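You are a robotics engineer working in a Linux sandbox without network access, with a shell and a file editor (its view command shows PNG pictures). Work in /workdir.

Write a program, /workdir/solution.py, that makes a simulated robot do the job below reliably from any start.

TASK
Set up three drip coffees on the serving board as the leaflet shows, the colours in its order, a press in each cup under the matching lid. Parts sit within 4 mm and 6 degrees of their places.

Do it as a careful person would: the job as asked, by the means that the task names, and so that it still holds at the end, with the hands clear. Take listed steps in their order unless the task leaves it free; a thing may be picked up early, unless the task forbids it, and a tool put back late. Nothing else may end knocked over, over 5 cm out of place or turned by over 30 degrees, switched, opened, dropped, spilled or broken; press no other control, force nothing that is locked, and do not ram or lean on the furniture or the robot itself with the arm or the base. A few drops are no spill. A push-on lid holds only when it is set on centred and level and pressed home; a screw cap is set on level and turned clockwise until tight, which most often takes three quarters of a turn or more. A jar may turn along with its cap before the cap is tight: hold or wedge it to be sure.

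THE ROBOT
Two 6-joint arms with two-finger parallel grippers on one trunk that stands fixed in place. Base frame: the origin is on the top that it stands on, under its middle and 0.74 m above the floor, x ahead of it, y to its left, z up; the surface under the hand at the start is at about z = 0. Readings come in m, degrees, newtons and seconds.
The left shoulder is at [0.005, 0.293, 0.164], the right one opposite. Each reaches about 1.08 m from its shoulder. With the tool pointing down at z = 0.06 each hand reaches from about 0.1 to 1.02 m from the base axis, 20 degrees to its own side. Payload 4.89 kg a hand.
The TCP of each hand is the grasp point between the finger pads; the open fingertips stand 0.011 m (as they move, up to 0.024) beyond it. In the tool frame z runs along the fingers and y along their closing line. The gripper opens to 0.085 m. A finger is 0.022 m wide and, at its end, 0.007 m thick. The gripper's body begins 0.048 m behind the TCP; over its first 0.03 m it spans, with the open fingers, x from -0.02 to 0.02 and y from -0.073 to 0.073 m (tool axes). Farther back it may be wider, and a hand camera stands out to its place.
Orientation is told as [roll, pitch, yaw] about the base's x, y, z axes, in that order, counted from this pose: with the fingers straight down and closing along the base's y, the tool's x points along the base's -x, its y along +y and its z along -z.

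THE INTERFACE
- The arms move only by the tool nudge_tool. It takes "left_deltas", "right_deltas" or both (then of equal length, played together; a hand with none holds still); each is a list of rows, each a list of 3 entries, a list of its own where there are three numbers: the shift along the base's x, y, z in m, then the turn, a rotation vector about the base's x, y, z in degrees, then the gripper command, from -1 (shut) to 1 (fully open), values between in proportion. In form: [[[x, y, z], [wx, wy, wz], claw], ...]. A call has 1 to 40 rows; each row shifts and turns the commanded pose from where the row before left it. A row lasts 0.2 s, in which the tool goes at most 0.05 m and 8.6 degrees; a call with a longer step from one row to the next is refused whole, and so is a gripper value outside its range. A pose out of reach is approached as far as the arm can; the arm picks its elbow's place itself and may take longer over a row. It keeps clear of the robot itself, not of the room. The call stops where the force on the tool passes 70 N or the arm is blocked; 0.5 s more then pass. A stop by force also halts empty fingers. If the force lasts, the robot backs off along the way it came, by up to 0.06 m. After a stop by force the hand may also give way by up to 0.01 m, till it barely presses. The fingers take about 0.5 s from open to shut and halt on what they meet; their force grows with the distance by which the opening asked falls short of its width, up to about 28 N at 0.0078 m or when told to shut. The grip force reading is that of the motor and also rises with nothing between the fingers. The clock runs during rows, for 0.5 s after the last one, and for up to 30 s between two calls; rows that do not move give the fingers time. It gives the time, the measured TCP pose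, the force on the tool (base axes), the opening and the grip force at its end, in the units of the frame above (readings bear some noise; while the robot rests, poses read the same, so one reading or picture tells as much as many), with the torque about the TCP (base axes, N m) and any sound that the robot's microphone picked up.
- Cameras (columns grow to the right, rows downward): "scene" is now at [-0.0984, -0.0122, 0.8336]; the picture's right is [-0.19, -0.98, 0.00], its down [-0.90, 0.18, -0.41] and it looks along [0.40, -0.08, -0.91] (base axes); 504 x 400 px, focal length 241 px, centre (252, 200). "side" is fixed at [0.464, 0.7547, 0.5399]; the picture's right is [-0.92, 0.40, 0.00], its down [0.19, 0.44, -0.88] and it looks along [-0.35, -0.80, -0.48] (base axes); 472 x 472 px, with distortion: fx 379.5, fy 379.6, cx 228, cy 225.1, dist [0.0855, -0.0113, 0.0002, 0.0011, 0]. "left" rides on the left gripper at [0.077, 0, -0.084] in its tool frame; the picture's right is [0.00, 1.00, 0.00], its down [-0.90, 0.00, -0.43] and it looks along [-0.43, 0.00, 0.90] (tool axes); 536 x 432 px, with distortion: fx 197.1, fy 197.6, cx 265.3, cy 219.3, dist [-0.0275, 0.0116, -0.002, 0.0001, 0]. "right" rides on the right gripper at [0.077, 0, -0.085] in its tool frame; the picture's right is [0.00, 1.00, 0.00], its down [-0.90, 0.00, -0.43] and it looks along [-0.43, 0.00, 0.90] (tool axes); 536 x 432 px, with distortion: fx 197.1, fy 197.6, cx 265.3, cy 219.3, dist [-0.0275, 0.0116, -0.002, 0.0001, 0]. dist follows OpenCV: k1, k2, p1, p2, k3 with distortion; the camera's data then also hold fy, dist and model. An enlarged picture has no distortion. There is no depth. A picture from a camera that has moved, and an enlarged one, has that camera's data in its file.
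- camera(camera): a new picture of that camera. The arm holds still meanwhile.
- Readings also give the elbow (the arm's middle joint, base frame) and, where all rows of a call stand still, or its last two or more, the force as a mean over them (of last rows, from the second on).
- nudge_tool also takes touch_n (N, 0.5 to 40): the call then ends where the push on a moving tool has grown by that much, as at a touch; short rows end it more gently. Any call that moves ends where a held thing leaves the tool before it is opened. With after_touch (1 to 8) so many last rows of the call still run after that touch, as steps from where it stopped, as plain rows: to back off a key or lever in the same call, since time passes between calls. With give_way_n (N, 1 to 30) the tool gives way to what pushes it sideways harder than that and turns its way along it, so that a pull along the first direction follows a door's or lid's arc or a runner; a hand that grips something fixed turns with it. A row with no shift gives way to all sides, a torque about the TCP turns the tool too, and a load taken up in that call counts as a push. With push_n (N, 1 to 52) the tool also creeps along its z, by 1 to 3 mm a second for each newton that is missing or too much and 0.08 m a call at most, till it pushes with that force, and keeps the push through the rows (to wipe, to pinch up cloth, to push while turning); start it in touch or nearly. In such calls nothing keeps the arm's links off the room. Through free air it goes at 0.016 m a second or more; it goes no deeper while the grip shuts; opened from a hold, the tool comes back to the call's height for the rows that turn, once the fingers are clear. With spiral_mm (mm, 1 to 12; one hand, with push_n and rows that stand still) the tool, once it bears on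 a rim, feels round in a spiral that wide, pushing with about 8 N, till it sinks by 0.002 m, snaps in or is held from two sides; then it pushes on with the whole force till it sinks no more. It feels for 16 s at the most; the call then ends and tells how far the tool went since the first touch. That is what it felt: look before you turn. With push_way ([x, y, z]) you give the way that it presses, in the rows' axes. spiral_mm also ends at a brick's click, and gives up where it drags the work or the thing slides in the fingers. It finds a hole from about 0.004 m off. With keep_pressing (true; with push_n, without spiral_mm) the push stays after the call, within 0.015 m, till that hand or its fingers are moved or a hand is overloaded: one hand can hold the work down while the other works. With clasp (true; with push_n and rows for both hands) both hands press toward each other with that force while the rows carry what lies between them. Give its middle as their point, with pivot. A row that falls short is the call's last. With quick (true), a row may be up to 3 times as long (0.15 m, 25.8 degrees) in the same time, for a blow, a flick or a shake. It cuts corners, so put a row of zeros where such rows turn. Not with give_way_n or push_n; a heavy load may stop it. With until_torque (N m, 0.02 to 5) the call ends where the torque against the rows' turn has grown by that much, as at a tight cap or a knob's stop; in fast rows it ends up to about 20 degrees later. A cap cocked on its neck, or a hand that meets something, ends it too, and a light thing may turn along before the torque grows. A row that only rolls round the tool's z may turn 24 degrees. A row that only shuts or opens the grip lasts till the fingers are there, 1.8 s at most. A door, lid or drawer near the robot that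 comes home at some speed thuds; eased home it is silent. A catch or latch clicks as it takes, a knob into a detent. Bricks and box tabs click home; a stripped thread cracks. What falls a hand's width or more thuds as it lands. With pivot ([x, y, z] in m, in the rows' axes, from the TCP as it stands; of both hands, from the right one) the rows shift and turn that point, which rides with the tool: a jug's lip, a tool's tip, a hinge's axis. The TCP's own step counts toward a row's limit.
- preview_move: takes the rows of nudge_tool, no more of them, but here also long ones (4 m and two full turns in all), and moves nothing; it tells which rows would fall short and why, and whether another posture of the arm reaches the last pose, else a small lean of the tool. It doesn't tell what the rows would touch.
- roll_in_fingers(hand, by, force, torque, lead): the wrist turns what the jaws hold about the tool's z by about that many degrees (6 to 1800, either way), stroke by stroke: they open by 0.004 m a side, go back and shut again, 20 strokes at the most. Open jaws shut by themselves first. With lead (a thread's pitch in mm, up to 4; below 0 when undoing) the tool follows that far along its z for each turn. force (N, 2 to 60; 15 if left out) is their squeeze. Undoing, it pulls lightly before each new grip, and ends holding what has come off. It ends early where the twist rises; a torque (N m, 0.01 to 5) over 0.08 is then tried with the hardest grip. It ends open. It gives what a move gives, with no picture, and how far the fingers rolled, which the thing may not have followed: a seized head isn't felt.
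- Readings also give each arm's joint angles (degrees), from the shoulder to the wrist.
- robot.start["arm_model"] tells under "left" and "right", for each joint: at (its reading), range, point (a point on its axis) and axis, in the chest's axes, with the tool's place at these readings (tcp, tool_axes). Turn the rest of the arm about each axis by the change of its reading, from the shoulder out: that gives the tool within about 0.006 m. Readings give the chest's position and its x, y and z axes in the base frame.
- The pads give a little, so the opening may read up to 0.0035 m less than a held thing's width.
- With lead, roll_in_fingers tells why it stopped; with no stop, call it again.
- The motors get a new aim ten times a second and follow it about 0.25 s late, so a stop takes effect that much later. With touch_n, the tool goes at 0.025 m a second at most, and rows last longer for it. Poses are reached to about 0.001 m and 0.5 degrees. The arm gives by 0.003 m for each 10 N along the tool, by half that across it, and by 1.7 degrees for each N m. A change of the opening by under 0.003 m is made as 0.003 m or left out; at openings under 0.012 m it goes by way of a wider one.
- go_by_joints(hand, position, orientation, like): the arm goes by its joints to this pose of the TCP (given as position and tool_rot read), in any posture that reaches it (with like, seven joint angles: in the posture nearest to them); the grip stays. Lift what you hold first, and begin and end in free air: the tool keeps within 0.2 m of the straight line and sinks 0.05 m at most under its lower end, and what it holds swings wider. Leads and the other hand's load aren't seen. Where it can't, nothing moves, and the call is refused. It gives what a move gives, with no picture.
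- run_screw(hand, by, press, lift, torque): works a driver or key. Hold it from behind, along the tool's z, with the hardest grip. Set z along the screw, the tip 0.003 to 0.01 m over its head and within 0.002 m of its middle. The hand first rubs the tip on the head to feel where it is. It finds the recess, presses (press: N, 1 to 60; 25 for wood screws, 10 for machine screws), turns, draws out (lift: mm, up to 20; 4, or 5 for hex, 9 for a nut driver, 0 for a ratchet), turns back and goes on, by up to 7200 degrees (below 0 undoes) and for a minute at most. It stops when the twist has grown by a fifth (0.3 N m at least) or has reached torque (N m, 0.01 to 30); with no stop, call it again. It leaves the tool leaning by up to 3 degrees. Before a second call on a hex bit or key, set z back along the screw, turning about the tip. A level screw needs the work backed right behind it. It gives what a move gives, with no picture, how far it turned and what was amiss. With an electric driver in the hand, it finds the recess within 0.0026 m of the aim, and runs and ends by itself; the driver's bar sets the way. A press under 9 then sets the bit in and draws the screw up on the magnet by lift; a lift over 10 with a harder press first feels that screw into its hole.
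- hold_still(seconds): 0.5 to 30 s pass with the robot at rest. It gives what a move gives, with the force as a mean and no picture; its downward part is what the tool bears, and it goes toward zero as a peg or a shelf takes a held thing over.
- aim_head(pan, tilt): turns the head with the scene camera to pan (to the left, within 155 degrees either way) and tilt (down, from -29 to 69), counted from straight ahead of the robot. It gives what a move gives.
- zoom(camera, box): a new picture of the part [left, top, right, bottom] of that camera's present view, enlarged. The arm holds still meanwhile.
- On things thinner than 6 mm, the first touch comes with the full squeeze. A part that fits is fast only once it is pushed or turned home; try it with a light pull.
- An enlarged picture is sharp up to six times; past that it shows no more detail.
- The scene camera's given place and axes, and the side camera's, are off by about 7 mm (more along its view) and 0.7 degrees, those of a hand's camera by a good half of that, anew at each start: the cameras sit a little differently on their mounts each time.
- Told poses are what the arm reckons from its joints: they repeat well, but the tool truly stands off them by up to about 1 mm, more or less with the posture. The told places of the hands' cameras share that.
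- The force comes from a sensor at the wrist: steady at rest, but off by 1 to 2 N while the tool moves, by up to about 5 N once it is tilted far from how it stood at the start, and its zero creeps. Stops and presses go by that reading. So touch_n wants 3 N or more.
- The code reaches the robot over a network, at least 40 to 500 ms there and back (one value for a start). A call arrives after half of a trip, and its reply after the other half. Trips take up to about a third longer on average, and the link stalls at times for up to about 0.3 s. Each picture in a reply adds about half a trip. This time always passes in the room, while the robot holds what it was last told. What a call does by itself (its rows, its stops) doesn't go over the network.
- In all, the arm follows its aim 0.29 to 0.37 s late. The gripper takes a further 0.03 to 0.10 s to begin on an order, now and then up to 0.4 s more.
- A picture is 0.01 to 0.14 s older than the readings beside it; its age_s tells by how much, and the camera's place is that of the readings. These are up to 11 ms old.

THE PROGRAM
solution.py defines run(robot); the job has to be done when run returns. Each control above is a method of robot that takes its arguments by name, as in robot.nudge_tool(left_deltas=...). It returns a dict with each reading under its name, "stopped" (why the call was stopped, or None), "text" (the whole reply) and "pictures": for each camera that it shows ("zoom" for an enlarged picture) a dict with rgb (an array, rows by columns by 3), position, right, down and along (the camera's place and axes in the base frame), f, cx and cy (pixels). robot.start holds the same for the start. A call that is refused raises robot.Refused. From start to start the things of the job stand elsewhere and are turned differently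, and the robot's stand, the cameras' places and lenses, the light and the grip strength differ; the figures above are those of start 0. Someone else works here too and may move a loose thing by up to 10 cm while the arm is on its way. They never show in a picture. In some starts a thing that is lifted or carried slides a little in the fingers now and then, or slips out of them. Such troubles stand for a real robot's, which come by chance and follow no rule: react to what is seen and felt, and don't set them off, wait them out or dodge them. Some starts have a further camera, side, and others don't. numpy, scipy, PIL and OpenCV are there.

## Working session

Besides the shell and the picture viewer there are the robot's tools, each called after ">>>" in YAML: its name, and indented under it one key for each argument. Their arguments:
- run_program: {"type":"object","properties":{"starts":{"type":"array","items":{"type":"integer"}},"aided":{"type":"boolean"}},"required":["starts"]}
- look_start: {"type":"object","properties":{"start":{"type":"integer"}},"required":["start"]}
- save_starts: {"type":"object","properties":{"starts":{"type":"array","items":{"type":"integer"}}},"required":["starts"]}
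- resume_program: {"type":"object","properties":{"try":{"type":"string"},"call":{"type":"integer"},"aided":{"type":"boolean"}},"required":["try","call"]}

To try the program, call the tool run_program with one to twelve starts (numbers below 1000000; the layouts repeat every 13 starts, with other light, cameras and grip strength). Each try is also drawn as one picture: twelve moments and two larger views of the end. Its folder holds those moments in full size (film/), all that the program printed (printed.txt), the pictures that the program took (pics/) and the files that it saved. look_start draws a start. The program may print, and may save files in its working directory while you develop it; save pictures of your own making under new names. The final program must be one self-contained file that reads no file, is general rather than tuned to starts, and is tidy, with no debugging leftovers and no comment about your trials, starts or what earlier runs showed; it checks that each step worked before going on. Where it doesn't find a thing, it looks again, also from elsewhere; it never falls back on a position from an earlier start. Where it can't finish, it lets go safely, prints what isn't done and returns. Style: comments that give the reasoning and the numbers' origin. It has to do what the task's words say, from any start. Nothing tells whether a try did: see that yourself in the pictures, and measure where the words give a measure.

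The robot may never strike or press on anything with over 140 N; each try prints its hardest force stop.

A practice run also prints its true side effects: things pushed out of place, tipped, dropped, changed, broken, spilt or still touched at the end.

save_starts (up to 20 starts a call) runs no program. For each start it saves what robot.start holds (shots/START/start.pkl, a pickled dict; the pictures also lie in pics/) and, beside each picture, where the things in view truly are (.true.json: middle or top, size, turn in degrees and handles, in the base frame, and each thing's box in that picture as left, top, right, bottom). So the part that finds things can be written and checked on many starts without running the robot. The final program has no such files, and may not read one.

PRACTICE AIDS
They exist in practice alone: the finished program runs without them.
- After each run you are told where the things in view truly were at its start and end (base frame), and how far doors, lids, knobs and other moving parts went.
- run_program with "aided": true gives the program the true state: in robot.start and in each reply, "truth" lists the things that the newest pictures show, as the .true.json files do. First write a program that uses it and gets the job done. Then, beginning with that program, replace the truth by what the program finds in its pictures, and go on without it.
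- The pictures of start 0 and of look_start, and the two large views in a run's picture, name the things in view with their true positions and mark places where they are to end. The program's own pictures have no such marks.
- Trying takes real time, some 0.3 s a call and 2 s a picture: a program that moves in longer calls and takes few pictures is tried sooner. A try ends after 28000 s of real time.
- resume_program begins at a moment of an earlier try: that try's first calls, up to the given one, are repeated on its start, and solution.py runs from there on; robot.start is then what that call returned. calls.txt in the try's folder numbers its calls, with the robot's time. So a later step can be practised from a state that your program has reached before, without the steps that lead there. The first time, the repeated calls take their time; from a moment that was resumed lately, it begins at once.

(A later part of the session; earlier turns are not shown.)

View /workdir/runs/017_start4/film.png

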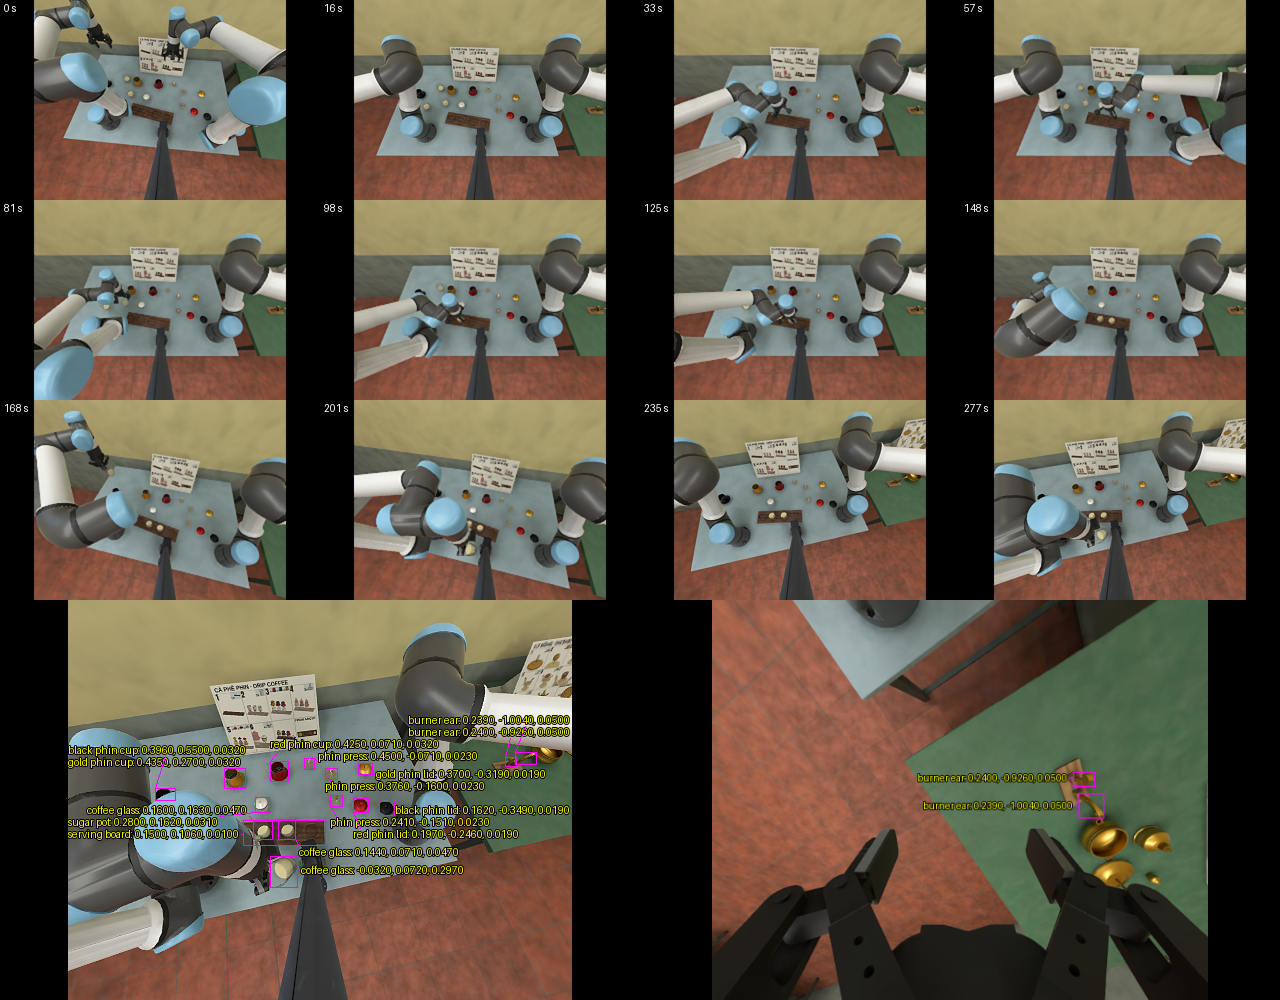

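```bash
cd /workdir && wc -l src/* && cat src/j_job.py
```

```text
   46 src/a_head.py
  124 src/b_world.py
  132 src/c_arm.py
  199 src/d_plan.py
  137 src/e_hand.py
  199 src/f_fit.py
   61 src/g_board.py
   70 src/g_shapes.py
  166 src/h_find.py
   40 src/i_camera.py
  438 src/j_job.py
 1612 total


# ---------------------------------------------------------------------------------------------
# Keeping track of the table
# ---------------------------------------------------------------------------------------------

# Right outlines have a support of 0.5 to 0.9 in close pictures; wrong ones stay under 0.3.
GOOD_SUPPORT = 0.4
# The table is searched in patches that overlap by a part's width: (x range, y range).
PATCHES = tuple(itertools.product(((-0.06, 0.32), (0.24, 0.64)), ((-0.74, -0.2), (-0.28, 0.28), (0.2, 0.74))))
HEAD_AIMS = ((0.0, 62.0), (12.0, 58.0), (-12.0, 66.0))      # one for each survey, in turn
# The arms' bases hide patches from the head. From these headings the folded arms see all the table.
SEARCH_POSTS = (("left", 40.0), ("right", 40.0), ("left", 100.0), ("left", -20.0), ("left", -80.0),
                ("right", 100.0), ("right", -20.0), ("right", -80.0))
# Views of the board that tell a camera's shift from its tilt: (yaw counted outward, height, lean).
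BOARD_VIEWS = ((60.0, 0.16, 0.0), (-20.0, 0.27, 15.0), (-110.0, 0.16, 0.0))


class Workplace:
    """The robot and what it knows of the table: getting about, and looking."""

    def __init__(self, robot):
        self.world = World()
        self.order = None     # the colour for each large ring
        self.hands = {side: Hand(robot, side) for side in SIDES}
        self.planner = Planner(self.world, {side: ArmShape(side, robot.start["arm_model"][side]) for side in SIDES})
        self.cameras = {side: Camera(robot, side, self.robot_balls, hand) for side, hand in self.hands.items()}
        self.head = Camera(robot, "scene", self.robot_balls)
        self.head_aims = itertools.cycle(HEAD_AIMS)
        self.board_measured = False

    def arm_balls(self, hand):
        tcp, axes = hand.pose()
        return self.planner.shapes[hand.side].body(tcp[None], axes[None], hand.width).balls()

    def robot_balls(self):
        """What may come between a camera and the table; the mast's upper part never does."""
        return np.vstack([MAST[MAST[:, 2] < 0.35]] + [self.arm_balls(hand)[0] for hand in self.hands.values()])

    def other(self, hand):
        return self.hands["right" if hand.side == "left" else "left"]

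    def routes(self, hand, start, goal, load=None):
        opening = max(hand.opening, hand.width)
        return self.planner.routes(hand.side, start, goal, opening, self.arm_balls(self.other(hand)), load)

    def try_travel(self, hand, tcp, axes):
        """Takes the first free way that the robot also finds in reach; tells whether there was one."""
        load = (hand.load, hand.grip[0]) if hand.load else None
        for legs in itertools.islice(self.routes(hand, hand.aim, (tcp, axes), load), 0, 40, 3):
            if hand.can_follow(legs):
                hand.follow(legs)
                return True
        return False

    def travel(self, hand, tcp, axes):
        """As try_travel, but the other arm makes way if need be."""
        if not self.try_travel(hand, tcp, axes):
            idle = self.other(hand)
            headings = [heading for heading in PARK_HEADINGS if heading != idle.parked_at]
            if not any(self.try_park(idle, heading) and self.try_travel(hand, tcp, axes) for heading in headings):
                raise Setback(f"there is no free way for the {hand.side} hand")

    def try_park(self, hand, heading):
        if hand.parked_at != heading:
            tcp, axes = self.planner.parked(hand.side, heading)
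            if self.try_travel(hand, tcp[0], axes[0]):
                hand.parked_at = heading
        return hand.parked_at == heading

    def park_both(self):
        """One arm may be in the other's way, or a stack in the way of a shoulder, hence the turns."""
        for heading in PARK_HEADINGS:
            for hand in 2 * list(self.hands.values()):
                if hand.parked_at not in PARK_HEADINGS[:PARK_HEADINGS.index(heading)]:
                    self.try_park(hand, heading)

    def survey(self):
        """Finds everything afresh: with the head camera, and with the hands' where that is not enough."""
        self.park_both()
        self.world.parts = [part for part in self.world.parts if part.ring is not None]
        self.head.aim(*next(self.head_aims))
        self.look_for_board_and_leaflet(self.head)
        self.look_for_parts(self.head)
        for side, heading in SEARCH_POSTS:
            if self.world.board is not None and self.order and not self.world.missing():
                break
            hand = self.hands[side]
            self.try_park(self.other(hand), PARK_HEADINGS[0])
            if self.try_park(hand, heading):
                if self.world.board is None or not self.order:
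                    self.look_for_board_and_leaflet(self.cameras[side])
                self.look_for_parts(self.cameras[side])
        if self.world.board is None or not self.order:
            raise Setback("the board is not to be found" if self.order else "the leaflet cannot be read")
        # A part that did not show in its place and has turned up on the table is loose again.
        for part in [part for part in self.world.parts if not part.seen]:
            if part.name not in self.world.missing():
                self.world.parts.remove(part)
            part.seen = True
        if not self.board_measured:
            for hand in self.hands.values():
                self.measure_board(hand)
            self.board_measured = True

    def look_for_board_and_leaflet(self, camera):
        picture = camera.zoom()
        board = find_board(picture)
        if board is not None and (self.world.board is None or np.linalg.norm(board[:2] - self.world.board[:2]) > 0.03):
            self.world.board, self.board_measured = board, False
        leaflet = None if self.order else find_leaflet(picture)
        if leaflet is not None:
            self.world.leaflet = flat_place(leaflet)
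            close = camera.zoom(placed(leaflet, on_leaflet([-0.1, -0.1, 1.1, 1.1], [-0.1, 1.1, 1.1, -0.1])))
            self.order = read_order(close, leaflet)

    def look_for_parts(self, camera):
        outlook = camera.outlook()
        for x_range, y_range in PATCHES:
            spots = np.array(list(itertools.product(np.linspace(*x_range, 8), np.linspace(*y_range, 10), (0.0, 0.05))))
            in_view = outlook.looks_down_on(spots) & outlook.shows(spots)
            if in_view.mean() > 0.2:
                self.take_note(camera.zoom(spots[in_view]))

    def take_note(self, picture):
        """Brings the list of parts up to date with a picture; gives the parts that it showed."""
        shown = []
        for found in find_parts(picture, self.world):
            # Two parts' middles are at least 51 mm apart, so a find within 35 mm is the same thing.
            there = [part for part in self.world.loose() if np.linalg.norm(part.xy - found.xy) < 0.035]
            known = next((part for part in there if part.name == found.name), None)
            if known:
                if found.doubt < 2 * known.doubt:
                    known.xy, known.doubt = found.xy, found.doubt
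                shown.append(known)
            elif all(found.doubt < 2 * part.doubt for part in there):
                self.world.parts = [part for part in self.world.parts if part not in there] + [found]
                shown.append(found)
        # One too many of a sort means that one was moved: the one whose spot now shows empty.
        for part in self.world.loose():
            surplus = self.world.names()[part.name] > THE_SET[part.name]
            if surplus and part not in shown and picture.shows(cylinder(part.foot, 0.03, 0.05)).all():
                self.world.parts.remove(part)
        return shown

    def measure_board(self, hand):
        """Finds the board's exact place, which way round it lies, and the hand camera's mounting error."""
        self.try_park(self.other(hand), PARK_HEADINGS[0])
        camera, sign = self.cameras[hand.side], self.planner.shapes[hand.side].sign
        over_stacks = max((part.z + part.spec.height for part in self.world.parts if part.ring is not None), default=0)
        middle, pictures = at_height(self.world.board, 0), []
        whole_board = placed(upright(middle, self.world.board[2]), 1.15 * slab_outline(UP)[:, :3])
        for yaw, height, lean in BOARD_VIEWS:
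            for more_yaw, more_height in itertools.product((0, 25, -25, 50, -50), (0.0, 0.06)):
                axes = tool_axes(sign * (yaw + more_yaw), lean)
                tcp = look_past_load(middle, height + more_height + over_stacks, axes) + 0.035 * axes[:, 0] * [1, 1, 0]
                fits = self.planner.room(hand.side, tcp[None], axes[None], hand.opening, self.arm_balls(self.other(hand)))
                if fits[0] > 0 and self.try_travel(hand, tcp, axes):
                    pictures.append(camera.zoom(whole_board))
                    break
        if len(pictures) < 2:
            raise Setback(f"the {hand.side} hand cannot get a view of the board")
        either_way = [self.world.board, self.world.board + [0, 0, 180]]
        board = max(either_way, key=lambda way: sum(fit_board(picture, way, 0.025).support for picture in pictures))
        mount, board, support = fit_mount(pictures, board)
        if support < GOOD_SUPPORT:
            raise Setback(f"the board does not show clearly to the {hand.side} hand")
        camera.mount, camera.error_per_metre, self.world.board = mount, 0.006, board
        for part in self.world.parts:
            if part.ring is not None:
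                part.xy = self.world.ring_xy(part.ring)

    def fit_part(self, picture, part, within):
        """The part's outline fitted near where it should be, past whatever stands in front of it."""
        beside_it = [p for p in self.world.parts if np.linalg.norm(p.xy - part.xy) < 0.02]
        cups_round_it = [p for p in beside_it if p.kind == "cup" and part.kind == "press"]

        def hidden(points):
            covered = self.world.covers(points, picture.position, beside_it)
            for cup in cups_round_it:
                covered |= SHAPES["cup"].hides(points - cup.foot, picture.position - cup.foot)
            return covered

        return fit_outline(picture, SHAPES[part.kind].outline, upright(part.foot), (within, within, 0, 0, 0, 0), hidden)

    def locate(self, hand, part, within):
        """Measures a part's place from close by; tells whether it was there."""
        picture = self.cameras[hand.side].zoom(cylinder(part.foot, SHAPES[part.kind].radius + 0.02, part.spec.height))
        fit = self.fit_part(picture, part, within)
        there = fit.support > GOOD_SUPPORT and np.linalg.norm(fit.xy - part.xy) < 1.5 * within
        if there:
            part.xy = fit.xy
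        return there

    def locate_seat(self, hand, goal):
        """Measures the middle of what a part goes into: a ring, or the glass or cup in that ring."""
        holders = [part for part in self.world.stack(goal.ring) if part.kind in ("glass", "cup")]
        if holders:
            return holders[-1].xy if self.locate(hand, holders[-1], 0.005) else None
        picture = self.cameras[hand.side].zoom(cylinder(at_height(goal.xy, 0), 0.06, RING_Z))
        fit = fit_board(picture, self.world.board, 0.005, lambda points: self.world.covers(points, picture.position))
        return placed(fit.pose, np.array([RINGS[goal.ring][0], 0, 0]))[:2] if fit.support > GOOD_SUPPORT else None

    def locate_load(self, hand):
        """Measures how the part sits in the fingers; tells whether it shows there.

        Between the pads it can only slide and tilt in their plane. So much freedom also lets a wrong
        edge in, and so a slide counts only where it fits clearly better than none.
        """
        shape, expected = SHAPES[hand.load.kind], hand.load_pose()
        picture = self.cameras[hand.side].zoom(cylinder(expected[0] - 0.01 * UP, shape.radius + 0.012, shape.top + 0.01))
        firm = fit_outline(picture, shape.outline, expected, (0.002, 0.0025, 0.0015, 0, 0, 0))
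        slid = fit_outline(picture, shape.outline, expected, (0.012, 0.0025, 0.014, 0, 0.15, 0))
        fit = slid if slid.support > firm.support + 0.04 else firm
        if fit.support > 0.4:
            hand.note_load_pose(fit.pose)
        return fit.support > 0.4


# ---------------------------------------------------------------------------------------------
# The job
# ---------------------------------------------------------------------------------------------

MOST_SETBACKS, MOST_MOVES, SEATING_TRIES = 10, 45, 4
ABOVE_RIM = 0.008       # free moves end this far above what could be touched; the rest is by feel


class Job(Workplace):
    def __init__(self, robot):
        super().__init__(robot)
        self.busy = SIDES[0]
        self.plan = None      # the one that is being carried out
        self.moves = 0

    def open_places(self):
        """The empty places of the leaflet's steps, in its order; each as the part that will stand there."""
        places = []
        for kind, spec in KINDS.items():
            for ring in (3,) if kind == "pot" else range(3):
                if not any(part.kind == kind for part in self.world.stack(ring)):
                    colour = self.order[ring] if kind in ("cup", "lid") else ""
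                    places.append(Part(kind, colour, self.world.ring_xy(ring), spec.seat_z, ring))
        return places

    def best_plan(self, part, goal):
        parks = {side: sorted(PARK_HEADINGS, key=lambda heading: heading != hand.parked_at)
                 for side, hand in self.hands.items()}
        return self.planner.best_plan(part, goal, parks, self.busy)

    def next_plan(self):
        """The easiest move of the present step; what goes first leaves more room for the rest."""
        places = self.open_places()
        moves = [(part, goal) for goal in places if goal.kind == places[0].kind
                 for part in self.world.loose() if part.name == goal.name]
        if not moves:
            raise Setback(f"no {places[0].name} is to be found")
        plans = []
        for part, goal in sorted(moves, key=lambda move: np.linalg.norm(move[0].xy - move[1].xy)):
            plans += filter(None, [self.best_plan(part, goal)])
            if plans and plans[-1].cost < 1.0:
                break
        return min(plans, key=lambda plan: plan.cost) if plans else self.plan_to_make_room(moves)

    def plan_to_make_room(self, moves):
        """Sets a part down where it can be taken anew in a better hold, or else a neighbour that hems it in."""
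        wanted = list(dict.fromkeys(part for part, _ in moves))
        neighbours = sorted((np.linalg.norm(part.xy - other.xy), index) for index, other in enumerate(self.world.loose())
                            for part in wanted if other not in wanted)
        for part in wanted + [self.world.loose()[index] for apart, index in neighbours if apart < 0.15]:
            spots = self.planner.free_spots(part)
            for spot in spots[::max(len(spots) // 6, 1)]:
                plan = self.best_plan(part, Part(part.kind, part.colour, spot))
                if plan:
                    return plan
        raise Setback(f"neither hand can get at the {wanted[0].name}")

    def look_pose(self, hand, goal, yaw):
        """Where the camera sees the seat beside the held part, and the part against a plain background."""
        tcp, axes = hand.pose_for_load(at_height(goal.xy, carry_height(goal.kind, goal.z)), yaw)
        return look_past_load(goal.foot + goal.spec.entry * UP, tcp[2], axes), axes

    def take(self, hand, plan):
        """Picks the part up. Tells False if it had been moved or had less room than was thought."""
        part, spec = plan.part, plan.part.spec
        axes = tool_axes(plan.take_yaw, plan.lean)
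        offset = grasp_offset(part.kind, axes)
        hand.opening = spec.open_to_take
        self.travel(hand, part.foot + offset + HOVER * UP, axes)
        if not self.still_there(hand, part):
            return False
        if self.planner.room_to_take(hand.side, part, axes[None], self.arm_balls(self.other(hand)))[0] < 0:
            return False
        rise = spec.height - spec.tip_z + ABOVE_RIM
        hand.go(part.foot + offset + rise * UP)
        if not self.locate(hand, part, 0.006):
            hand.go(part.foot + offset + HOVER * UP)
            if self.still_there(hand, part):
                raise Setback(f"the {part.name} does not show clearly from close by")
            return False
        hand.go(part.foot + offset + rise * UP)
        hand.settle()
        if hand.lower(rise, 0.005):
            raise Setback(f"a finger met something on the way down to the {part.name}")
        hand.set_opening(0.0)
        if not hand.holds(part):
            hand.set_opening(spec.open_to_take)
            raise Setback(f"the fingers missed the {part.name}")
        hand.load = part
        hand.note_load_pose(upright(part.foot, plan.take_yaw))
        hand.go(hand.aim[0] + 0.03 * UP, step=0.015)
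        return True

    def still_there(self, hand, part):
        """Looks at a part and its surroundings, as far as someone may have moved it."""
        picture = self.cameras[hand.side].zoom(cylinder(part.foot, 0.15, 0.05))
        if part in self.take_note(picture):
            return True
        if part in self.world.parts:
            self.world.parts.remove(part)
        if part.name in self.world.missing():
            raise Setback(f"the {part.name} is no longer where it was")
        return False

    def lower_load(self, hand, goal, yaw):
        """Brings the load over its goal and down by feel; tells whether it went all the way home.

        On a rim it stops a whole entry too high, which is 6 mm at the least.
        """
        spec = goal.spec
        over = hand.pose_for_load(at_height(goal.xy, hand.load_pose()[0][2]), yaw)
        near = hand.pose_for_load(goal.foot + (spec.entry + ABOVE_RIM) * UP, yaw)
        hand.follow([straight(hand.aim, over), straight(over, near)])
        hand.settle()
        hand.lower(spec.entry + ABOVE_RIM + 0.008, 0.003)
        self.check_hold(hand)
        return abs(hand.load_pose()[0][2] - goal.z) < np.clip(0.4 * spec.entry, 0.003, 0.008)

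    def check_hold(self, hand):
        if not hand.holds(hand.load):
            raise Setback(f"the {hand.load.name} slipped out of the fingers")

    def put(self, hand, plan):
        part, goal = plan.part, plan.goal
        for _ in range(SEATING_TRIES):
            self.travel(hand, *self.look_pose(hand, goal, plan.leave_yaw))
            self.check_hold(hand)
            if goal.ring is not None:
                seat = self.locate_seat(hand, goal)
                if seat is None:
                    raise Setback(f"the seat for the {part.name} does not show where it was")
                goal.xy = seat
            if not self.locate_load(hand):
                raise Setback(f"the {part.name} sits badly in the fingers")
            if self.lower_load(hand, goal, plan.leave_yaw):
                break
            hand.go(hand.aim[0] + (goal.spec.entry + ABOVE_RIM) * UP, step=0.015)
        else:
            raise Setback(f"the {part.name} would not go home")
        part.xy, part.z, part.ring = goal.xy, goal.z, goal.ring
        self.release(hand)
        if not self.locate(hand, part, 0.003):
            part.seen = False
            raise Setback(f"the {part.name} does not show where it was put")

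    def release(self, hand):
        spec, hand.load = hand.load.spec, None
        hand.set_opening(spec.open_to_leave)
        hand.go(hand.aim[0] + (spec.height - spec.tip_z + 0.025) * UP, step=0.02)

    def carry_out(self, plan):
        hand, self.plan, self.busy = self.hands[plan.side], plan, plan.side
        if not self.try_park(self.other(hand), plan.park):
            self.park_both()
            if not self.try_park(self.other(hand), plan.park):
                raise Setback("the other arm cannot get out of the way")
        if self.take(hand, plan):
            self.put(hand, plan)
        self.plan = None

    def get_clear(self):
        """After a setback: puts back what is held and lifts the hand away."""
        plan, self.plan = self.plan, None
        if plan:
            self.planner.failures[plan.part.name, plan.side, plan.lean] += 1
        hand = self.hands[self.busy]
        if hand.load and not hand.holds(hand.load):
            self.world.parts.remove(hand.load)
            hand.load = None
        if hand.load:
            try:
                self.travel(hand, *hand.pose_for_load(hand.load.foot + 0.1 * UP, plan.take_yaw))
            finally:
                # Wherever it has got to, the part is lowered until it stands; it is never dropped.
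                hand.lower(hand.load_pose()[0][2] + 0.01, 0.005)
                hand.load.xy = hand.load_pose()[0][:2]
                self.release(hand)

    def inspect(self):
        """A last look from the head, with the arms away: is each stack's top where it belongs?"""
        self.park_both()
        picture = self.head.zoom(cylinder(at_height(self.world.board, 0), BOARD_HALF[0] + 0.03, 0.18))
        tops = [self.world.stack(ring)[-1] for ring in range(len(RINGS))]
        for part in tops:
            part.seen = self.fit_part(picture, part, 0.025).support > 0.4
        if self.world.missing():
            raise Setback(f"not to be seen in its place: {', '.join(self.world.missing())}")

    def work(self):
        self.survey()
        while self.open_places():
            self.moves += 1
            if self.moves > MOST_MOVES:
                raise Setback("too many moves have come to nothing")
            self.carry_out(self.next_plan())
        self.inspect()


def run(robot):
    job, troubles = Job(robot), Counter()
    while sum(troubles.values()) < MOST_SETBACKS and max(troubles.values(), default=0) < 4:
        try:
            job.get_clear()
            job.work()
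            print("Done: three drip coffees and the sugar pot stand on the board.")
            return
        except (Setback, robot.Refused) as trouble:
            print(f"Setback: {trouble}.")
            troubles[str(trouble)] += 1
    for step in (job.get_clear, job.park_both):
        try:
            step()
        except (Setback, robot.Refused) as trouble:
            print(f"Setback: {trouble}.")
    if job.order and job.world.board is not None:
        left = [goal.name for goal in job.open_places()] + [part.name for part in job.world.parts if not part.seen]
        print(f"Not done: {', '.join(left) or 'the last check'}.")
    else:
        print("Not done: nothing has been set up.")
```

```bash
cd /workdir && cat src/a_head.py src/b_world.py src/e_hand.py
```

```text
"""Set up three drip coffees (phin filters) on the serving board, as the leaflet shows.

The leaflet's steps are: a glass into each large ring, a cup onto each glass in the drawn order
of colours, a press into each cup, the matching lid onto each cup, the sugar pot into the small ring.

Outline
  1. The head camera surveys the table and reads the colour order off the leaflet.
  2. Each hand camera's mounting error is measured on the board, whose shape is known.
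  3. Each part is moved by the hand and the hand posture that leave the most room. It is looked at
     again just before the grasp, measured in the fingers, lowered by touch and looked at once more.

Lengths are in metres and angles in degrees unless a name says otherwise. The sizes of the parts,
the board and the gripper were measured in enlarged pictures.
"""
import itertools
from collections import Counter
from dataclasses import dataclass, field
from functools import cached_property

import cv2
import numpy as np
from scipy import ndimage
from scipy.optimize import least_squares
from scipy.spatial.transform import Rotation

UP = np.array([0.0, 0.0, 1.0])
SIDES = ("left", "right")
COLOURS = ("red", "gold", "black")


def turn(axis, degrees):
    """Rotation matrix (or a stack of them) about one of the base's axes."""
    return Rotation.from_euler(axis, degrees, degrees=True).as_matrix()


def unit(v):
    return v / np.maximum(np.linalg.norm(v, axis=-1, keepdims=True), 1e-12)


def wrap(degrees):
    return (degrees + 180.0) % 360.0 - 180.0


def at_height(xy, z):
    return np.array([xy[0], xy[1], z])


# ---------------------------------------------------------------------------------------------
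# The parts, the board and the leaflet
# ---------------------------------------------------------------------------------------------

@dataclass(frozen=True)
class Kind:
    """A kind of part. All are round; heights count from the part's foot."""
    height: float
    blocks: tuple       # upright cylinders (radius, top) that enclose it
    width: float        # the opening that is read when it is held
    tip_z: float        # where the fingertips are when it is held
    open_to_take: float
    open_to_leave: float
    seat_z: float       # height of its foot above the table in the finished set
    entry: float        # how far above that it first meets its seat's rim


KINDS = {
    "glass": Kind(0.078, ((0.0295, 0.078),), 0.058, 0.049, 0.082, 0.072, 0.008, 0.012),
    "cup": Kind(0.064, ((0.0412, 0.011), (0.030, 0.064)), 0.0585, 0.036, 0.082, 0.072, 0.079, 0.006),
    # The fingers open only a little inside the cup, whose bore is 55 mm.
    "press": Kind(0.046, ((0.0255, 0.004), (0.006, 0.046)), 0.0117, 0.030, 0.040, 0.021, 0.104, 0.040),
    "lid": Kind(0.037, ((0.0315, 0.012), (0.02, 0.02), (0.008, 0.037)), 0.014, 0.0235, 0.042, 0.030, 0.136, 0.007),
    "pot": Kind(0.061, ((0.026, 0.052), (0.007, 0.061)), 0.0515, 0.025, 0.076, 0.064, 0.008, 0.012),
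}

THE_SET = Counter({"glass": 3, "press": 3, "pot": 1, **{f"{c} {kind}": 1 for c in COLOURS for kind in ("cup", "lid")}})

BOARD_HALF = (0.18, 0.05)
SLAB_Z, RING_Z = 0.0065, 0.020
# Each ring's place along the board, inner and outer radius. The board's axis points to the small one.
RINGS = ((-0.130, 0.0294, 0.0345), (-0.036, 0.0294, 0.0345), (0.058, 0.0294, 0.0345), (0.142, 0.0256, 0.031))
# The leaflet leans back by 30 degrees. The wall behind it is no nearer than the foot of its prop.
LEAFLET_HALF_WIDTH, LEAFLET_DEPTH, LEAFLET_TOP, LEAFLET_TO_WALL = 0.21, 0.151, 0.265, 0.19


@dataclass(eq=False)
class Part:
    kind: str
    colour: str         # "" for the kinds that come in one colour
    xy: np.ndarray
    z: float = 0.0
    ring: int = None    # which ring it has been set over; None while it is loose
    doubt: float = 0.0  # how far xy may be off
    seen: bool = True   # False for a part that went home by touch but does not show there

    @property
    def spec(self):
        return KINDS[self.kind]

    @property
    def name(self):
        return f"{self.colour} {self.kind}".strip()

    @property
    def foot(self):
        return at_height(self.xy, self.z)


@dataclass
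class World:
    parts: list = field(default_factory=list)
    board: np.ndarray = None      # x, y of its middle, and its yaw
    leaflet: np.ndarray = None    # x, y of the middle of its lower edge, and the yaw it leans back to

    def ring_xy(self, ring):
        return self.board[:2] + RINGS[ring][0] * turn("z", self.board[2])[:2, 0]

    def loose(self):
        return [p for p in self.parts if p.ring is None]

    def names(self):
        return Counter(p.name for p in self.parts if p.seen)

    def missing(self):
        return THE_SET - self.names()

    def stack(self, ring):
        return sorted((p for p in self.parts if p.ring == ring), key=lambda p: p.z)

    def gap(self, balls, without=()):
        """Smallest gap between balls (N, K, 4) and the table or the things on it, for each of N poses."""
        x, y, z, r = np.moveaxis(balls, 2, 0)
        return (np.min([z, *self.distances(x, y, z, without)], axis=0) - r).min(axis=1)

    def clearing(self, spots, without=()):
        """How far each spot (N, 2) on the table is from the nearest thing."""
        x, y = np.transpose(spots)
        return np.min([np.ones(len(x)), *self.distances(x, y, 0 * x, without)], axis=0)

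    def distances(self, x, y, z, without):
        """From points to each thing in turn."""
        for part in self.parts:
            for radius, top in part.spec.blocks if part not in without else ():
                sideways = np.hypot(x - part.xy[0], y - part.xy[1]) - radius
                yield np.hypot(np.maximum(sideways, 0), np.maximum(z - part.z - top, 0))
        if self.board is not None:
            along, across = self.local(self.board, x, y)
            yield np.max([np.abs(along) - BOARD_HALF[0], np.abs(across) - BOARD_HALF[1], z - RING_Z], axis=0)
        if self.leaflet is not None:
            behind, across = self.local(self.leaflet, x, y)
            before_face = (z * LEAFLET_DEPTH - behind * LEAFLET_TOP) / np.hypot(LEAFLET_DEPTH, LEAFLET_TOP)
            # Its place is known only from the head camera, hence the extra 15 mm.
            yield np.max([before_face, np.abs(across) - LEAFLET_HALF_WIDTH, z - LEAFLET_TOP], axis=0) - 0.015
            yield self.leaflet[0] + LEAFLET_TO_WALL - x

    def covers(self, points, eye, without=()):
        """Which points have a part between them and the eye."""
        slope = (eye - points)[:, :2] / np.maximum(eye[2] - points[:, 2:], 1e-3)
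        covered = np.zeros(len(points), bool)
        for part in self.parts:
            for radius, top in part.spec.blocks if part not in without else ():
                low, high = np.maximum(part.z - points[:, 2], 0), part.z + top - points[:, 2]
                apart = part.xy - points[:, :2]
                rise = np.clip((apart * slope).sum(axis=1) / ((slope ** 2).sum(axis=1) + 1e-9), low, high)
                covered |= (high > 0) & (np.linalg.norm(apart - rise[:, None] * slope, axis=1) < radius)
        return covered

    @staticmethod
    def local(pose, x, y):
        c, s = np.cos(np.radians(pose[2])), np.sin(np.radians(pose[2]))
        return (x - pose[0]) * c + (y - pose[1]) * s, (y - pose[1]) * c - (x - pose[0]) * s


# ---------------------------------------------------------------------------------------------
# Moving a hand
# ---------------------------------------------------------------------------------------------

ROW_SHIFT, ROW_TURN, MOST_ROWS = 0.042, 8.0, 40     # a little under what a row and a call may hold
TOUCH_N = 4.0                                       # the force reads up to 2 N off while moving


class Setback(Exception):
    """A step did not go as planned; the job looks at the table again and makes a new plan."""


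class Hand:
    """One arm's moves. Rows count from the commanded pose, so that pose is kept track of as aim."""

    def __init__(self, robot, side):
        self.robot, self.side = robot, side
        self.reply = robot.start
        self.aim = self.pose()
        self.opening = FULL_OPENING
        self.load = None      # the part that is held
        self.grip = None      # its pose in the tool frame
        self.parked_at = None

    def pose(self):
        axes = Rotation.from_euler("xyz", self.reply[f"{self.side}_tool_rot"], degrees=True).as_matrix()
        return np.array(self.reply[f"{self.side}_position"]), axes @ FINGERS_DOWN

    @property
    def width(self):
        return self.reply[f"{self.side}_grip_width"]

    def holds(self, part):
        """Whether the opening is the part's width, give or take what the pads yield."""
        return abs(self.width - part.spec.width) < 0.0045

    def load_pose(self):
        tcp, axes = self.pose()
        return tcp + axes @ self.grip[0], axes @ self.grip[1]

    def note_load_pose(self, pose):
        tcp, axes = self.pose()
        self.grip = axes.T @ (pose[0] - tcp), axes.T @ pose[1]

    def pose_for_load(self, foot, yaw):
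        """The tool's pose that stands the load upright with its foot at a place."""
        axes = turn("z", yaw) @ self.grip[1].T
        return foot - axes @ self.grip[0], axes

    def row(self, shift=(0, 0, 0), swing=(0, 0, 0)):
        return [[float(v) for v in shift], [float(v) for v in swing], 2 * self.opening / FULL_OPENING - 1]

    def rows(self, legs, step):
        """Rows along the legs. Each leg starts and ends slowly, so that no corner is cut."""
        rows = []
        for tcp, axes in legs:
            swings = Rotation.from_matrix(axes[1:] @ axes[:-1].transpose(0, 2, 1)).as_rotvec()
            effort = np.maximum(np.linalg.norm(np.diff(tcp, axis=0), axis=1) / step,
                                np.degrees(np.linalg.norm(swings, axis=1)) / ROW_TURN)
            done = np.concatenate([[0], np.cumsum(effort + 1e-9)])
            if done[-1] < 1e-3:
                continue
            count = int(np.ceil(done[-1])) + (2 if done[-1] > 1 else 0)
            pace = np.minimum(1.0, (np.minimum(np.arange(count), np.arange(count)[::-1]) + 0.8) / 2.3)
            while done[-1] * pace.max() > pace.sum():
                pace = np.insert(pace, len(pace) // 2, pace.max())
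            at = np.interp(np.concatenate([[0], np.cumsum(pace)]) / pace.sum() * done[-1], done, np.arange(len(done)))
            i = np.minimum(at.astype(int), len(swings) - 1)
            part = (at - i)[:, None]
            points = tcp[i] + part * (tcp[i + 1] - tcp[i])
            turns = Rotation.from_rotvec(part * swings[i]) * Rotation.from_matrix(axes[i])
            rows += [self.row(points[k + 1] - points[k], (turns[k + 1] * turns[k].inv()).as_rotvec(degrees=True))
                     for k in range(len(pace))]
        return rows

    def send(self, rows, **options):
        """Plays the rows; tells why they were stopped, or None."""
        for first in range(0, len(rows), MOST_ROWS):
            self.reply = self.robot.nudge_tool(**{f"{self.side}_deltas": rows[first:first + MOST_ROWS]}, **options)
            if self.reply["stopped"] or "as far as the arm can" in self.reply["text"]:
                self.aim = self.pose()
                return self.reply["stopped"] or "out of reach"
        return None

    def can_follow(self, legs):
        """Whether the robot itself finds every pose of the legs within reach."""
        rows = self.rows(legs, ROW_SHIFT)
        merge = -(-len(rows) // MOST_ROWS)      # a preview takes longer rows, but no more of them
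        merged = []
        for first in range(0, len(rows), max(merge, 1)):
            swing = Rotation.identity()
            for row in rows[first:first + merge]:
                swing = Rotation.from_rotvec(row[1], degrees=True) * swing
            merged.append(self.row(np.sum([r[0] for r in rows[first:first + merge]], 0), swing.as_rotvec(degrees=True)))
        return not merged or "short" not in self.robot.preview_move(**{f"{self.side}_deltas": merged})["text"]

    def follow(self, legs, step=ROW_SHIFT):
        self.parked_at = None
        stopped = self.send(self.rows(legs, step) + [self.row()])
        if stopped:
            raise Setback(f"the {self.side} hand was stopped: {stopped}")
        self.aim = legs[-1][0][-1], legs[-1][1][-1]
        if np.linalg.norm(self.pose()[0] - self.aim[0]) > 0.006:
            self.aim = self.pose()
            raise Setback(f"the {self.side} hand did not get where it was sent")

    def go(self, tcp, axes=None, step=ROW_SHIFT):
        self.follow([straight(self.aim, (tcp, self.aim[1] if axes is None else axes))], step)

    def settle(self, within=0.0005):
        """Takes out what the joints' play has left. The play then acts the other way, hence 0.7."""
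        for _ in range(3):
            tcp, axes = self.pose()
            miss = self.aim[0] - tcp
            swing = Rotation.from_matrix(self.aim[1] @ axes.T).as_rotvec(degrees=True)
            if np.linalg.norm(miss[:2]) < within and abs(miss[2]) < 0.001 and np.linalg.norm(swing) < 0.6:
                return
            if self.send([self.row(0.7 * miss, 0.5 * swing), self.row()]):
                raise Setback(f"the {self.side} hand was stopped while settling")

    def lower(self, depth, step):
        """Goes straight down until it touches something; tells whether it did."""
        count = max(int(np.ceil(depth / step)), 1)
        goal = self.aim[0] - depth * UP, self.aim[1]
        stopped = self.send([self.row((0, 0, -depth / count))] * count, touch_n=TOUCH_N)
        if not stopped:
            # Close to a joint's end the arm may fall short without saying so.
            self.aim = goal if np.linalg.norm(self.pose()[0] - goal[0]) < 0.003 else self.pose()
        elif "force" not in stopped:
            raise Setback(f"the {self.side} hand was stopped: {stopped}")
        return bool(stopped)

    def set_opening(self, opening):
        self.opening = opening
        self.send([self.row()])
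```

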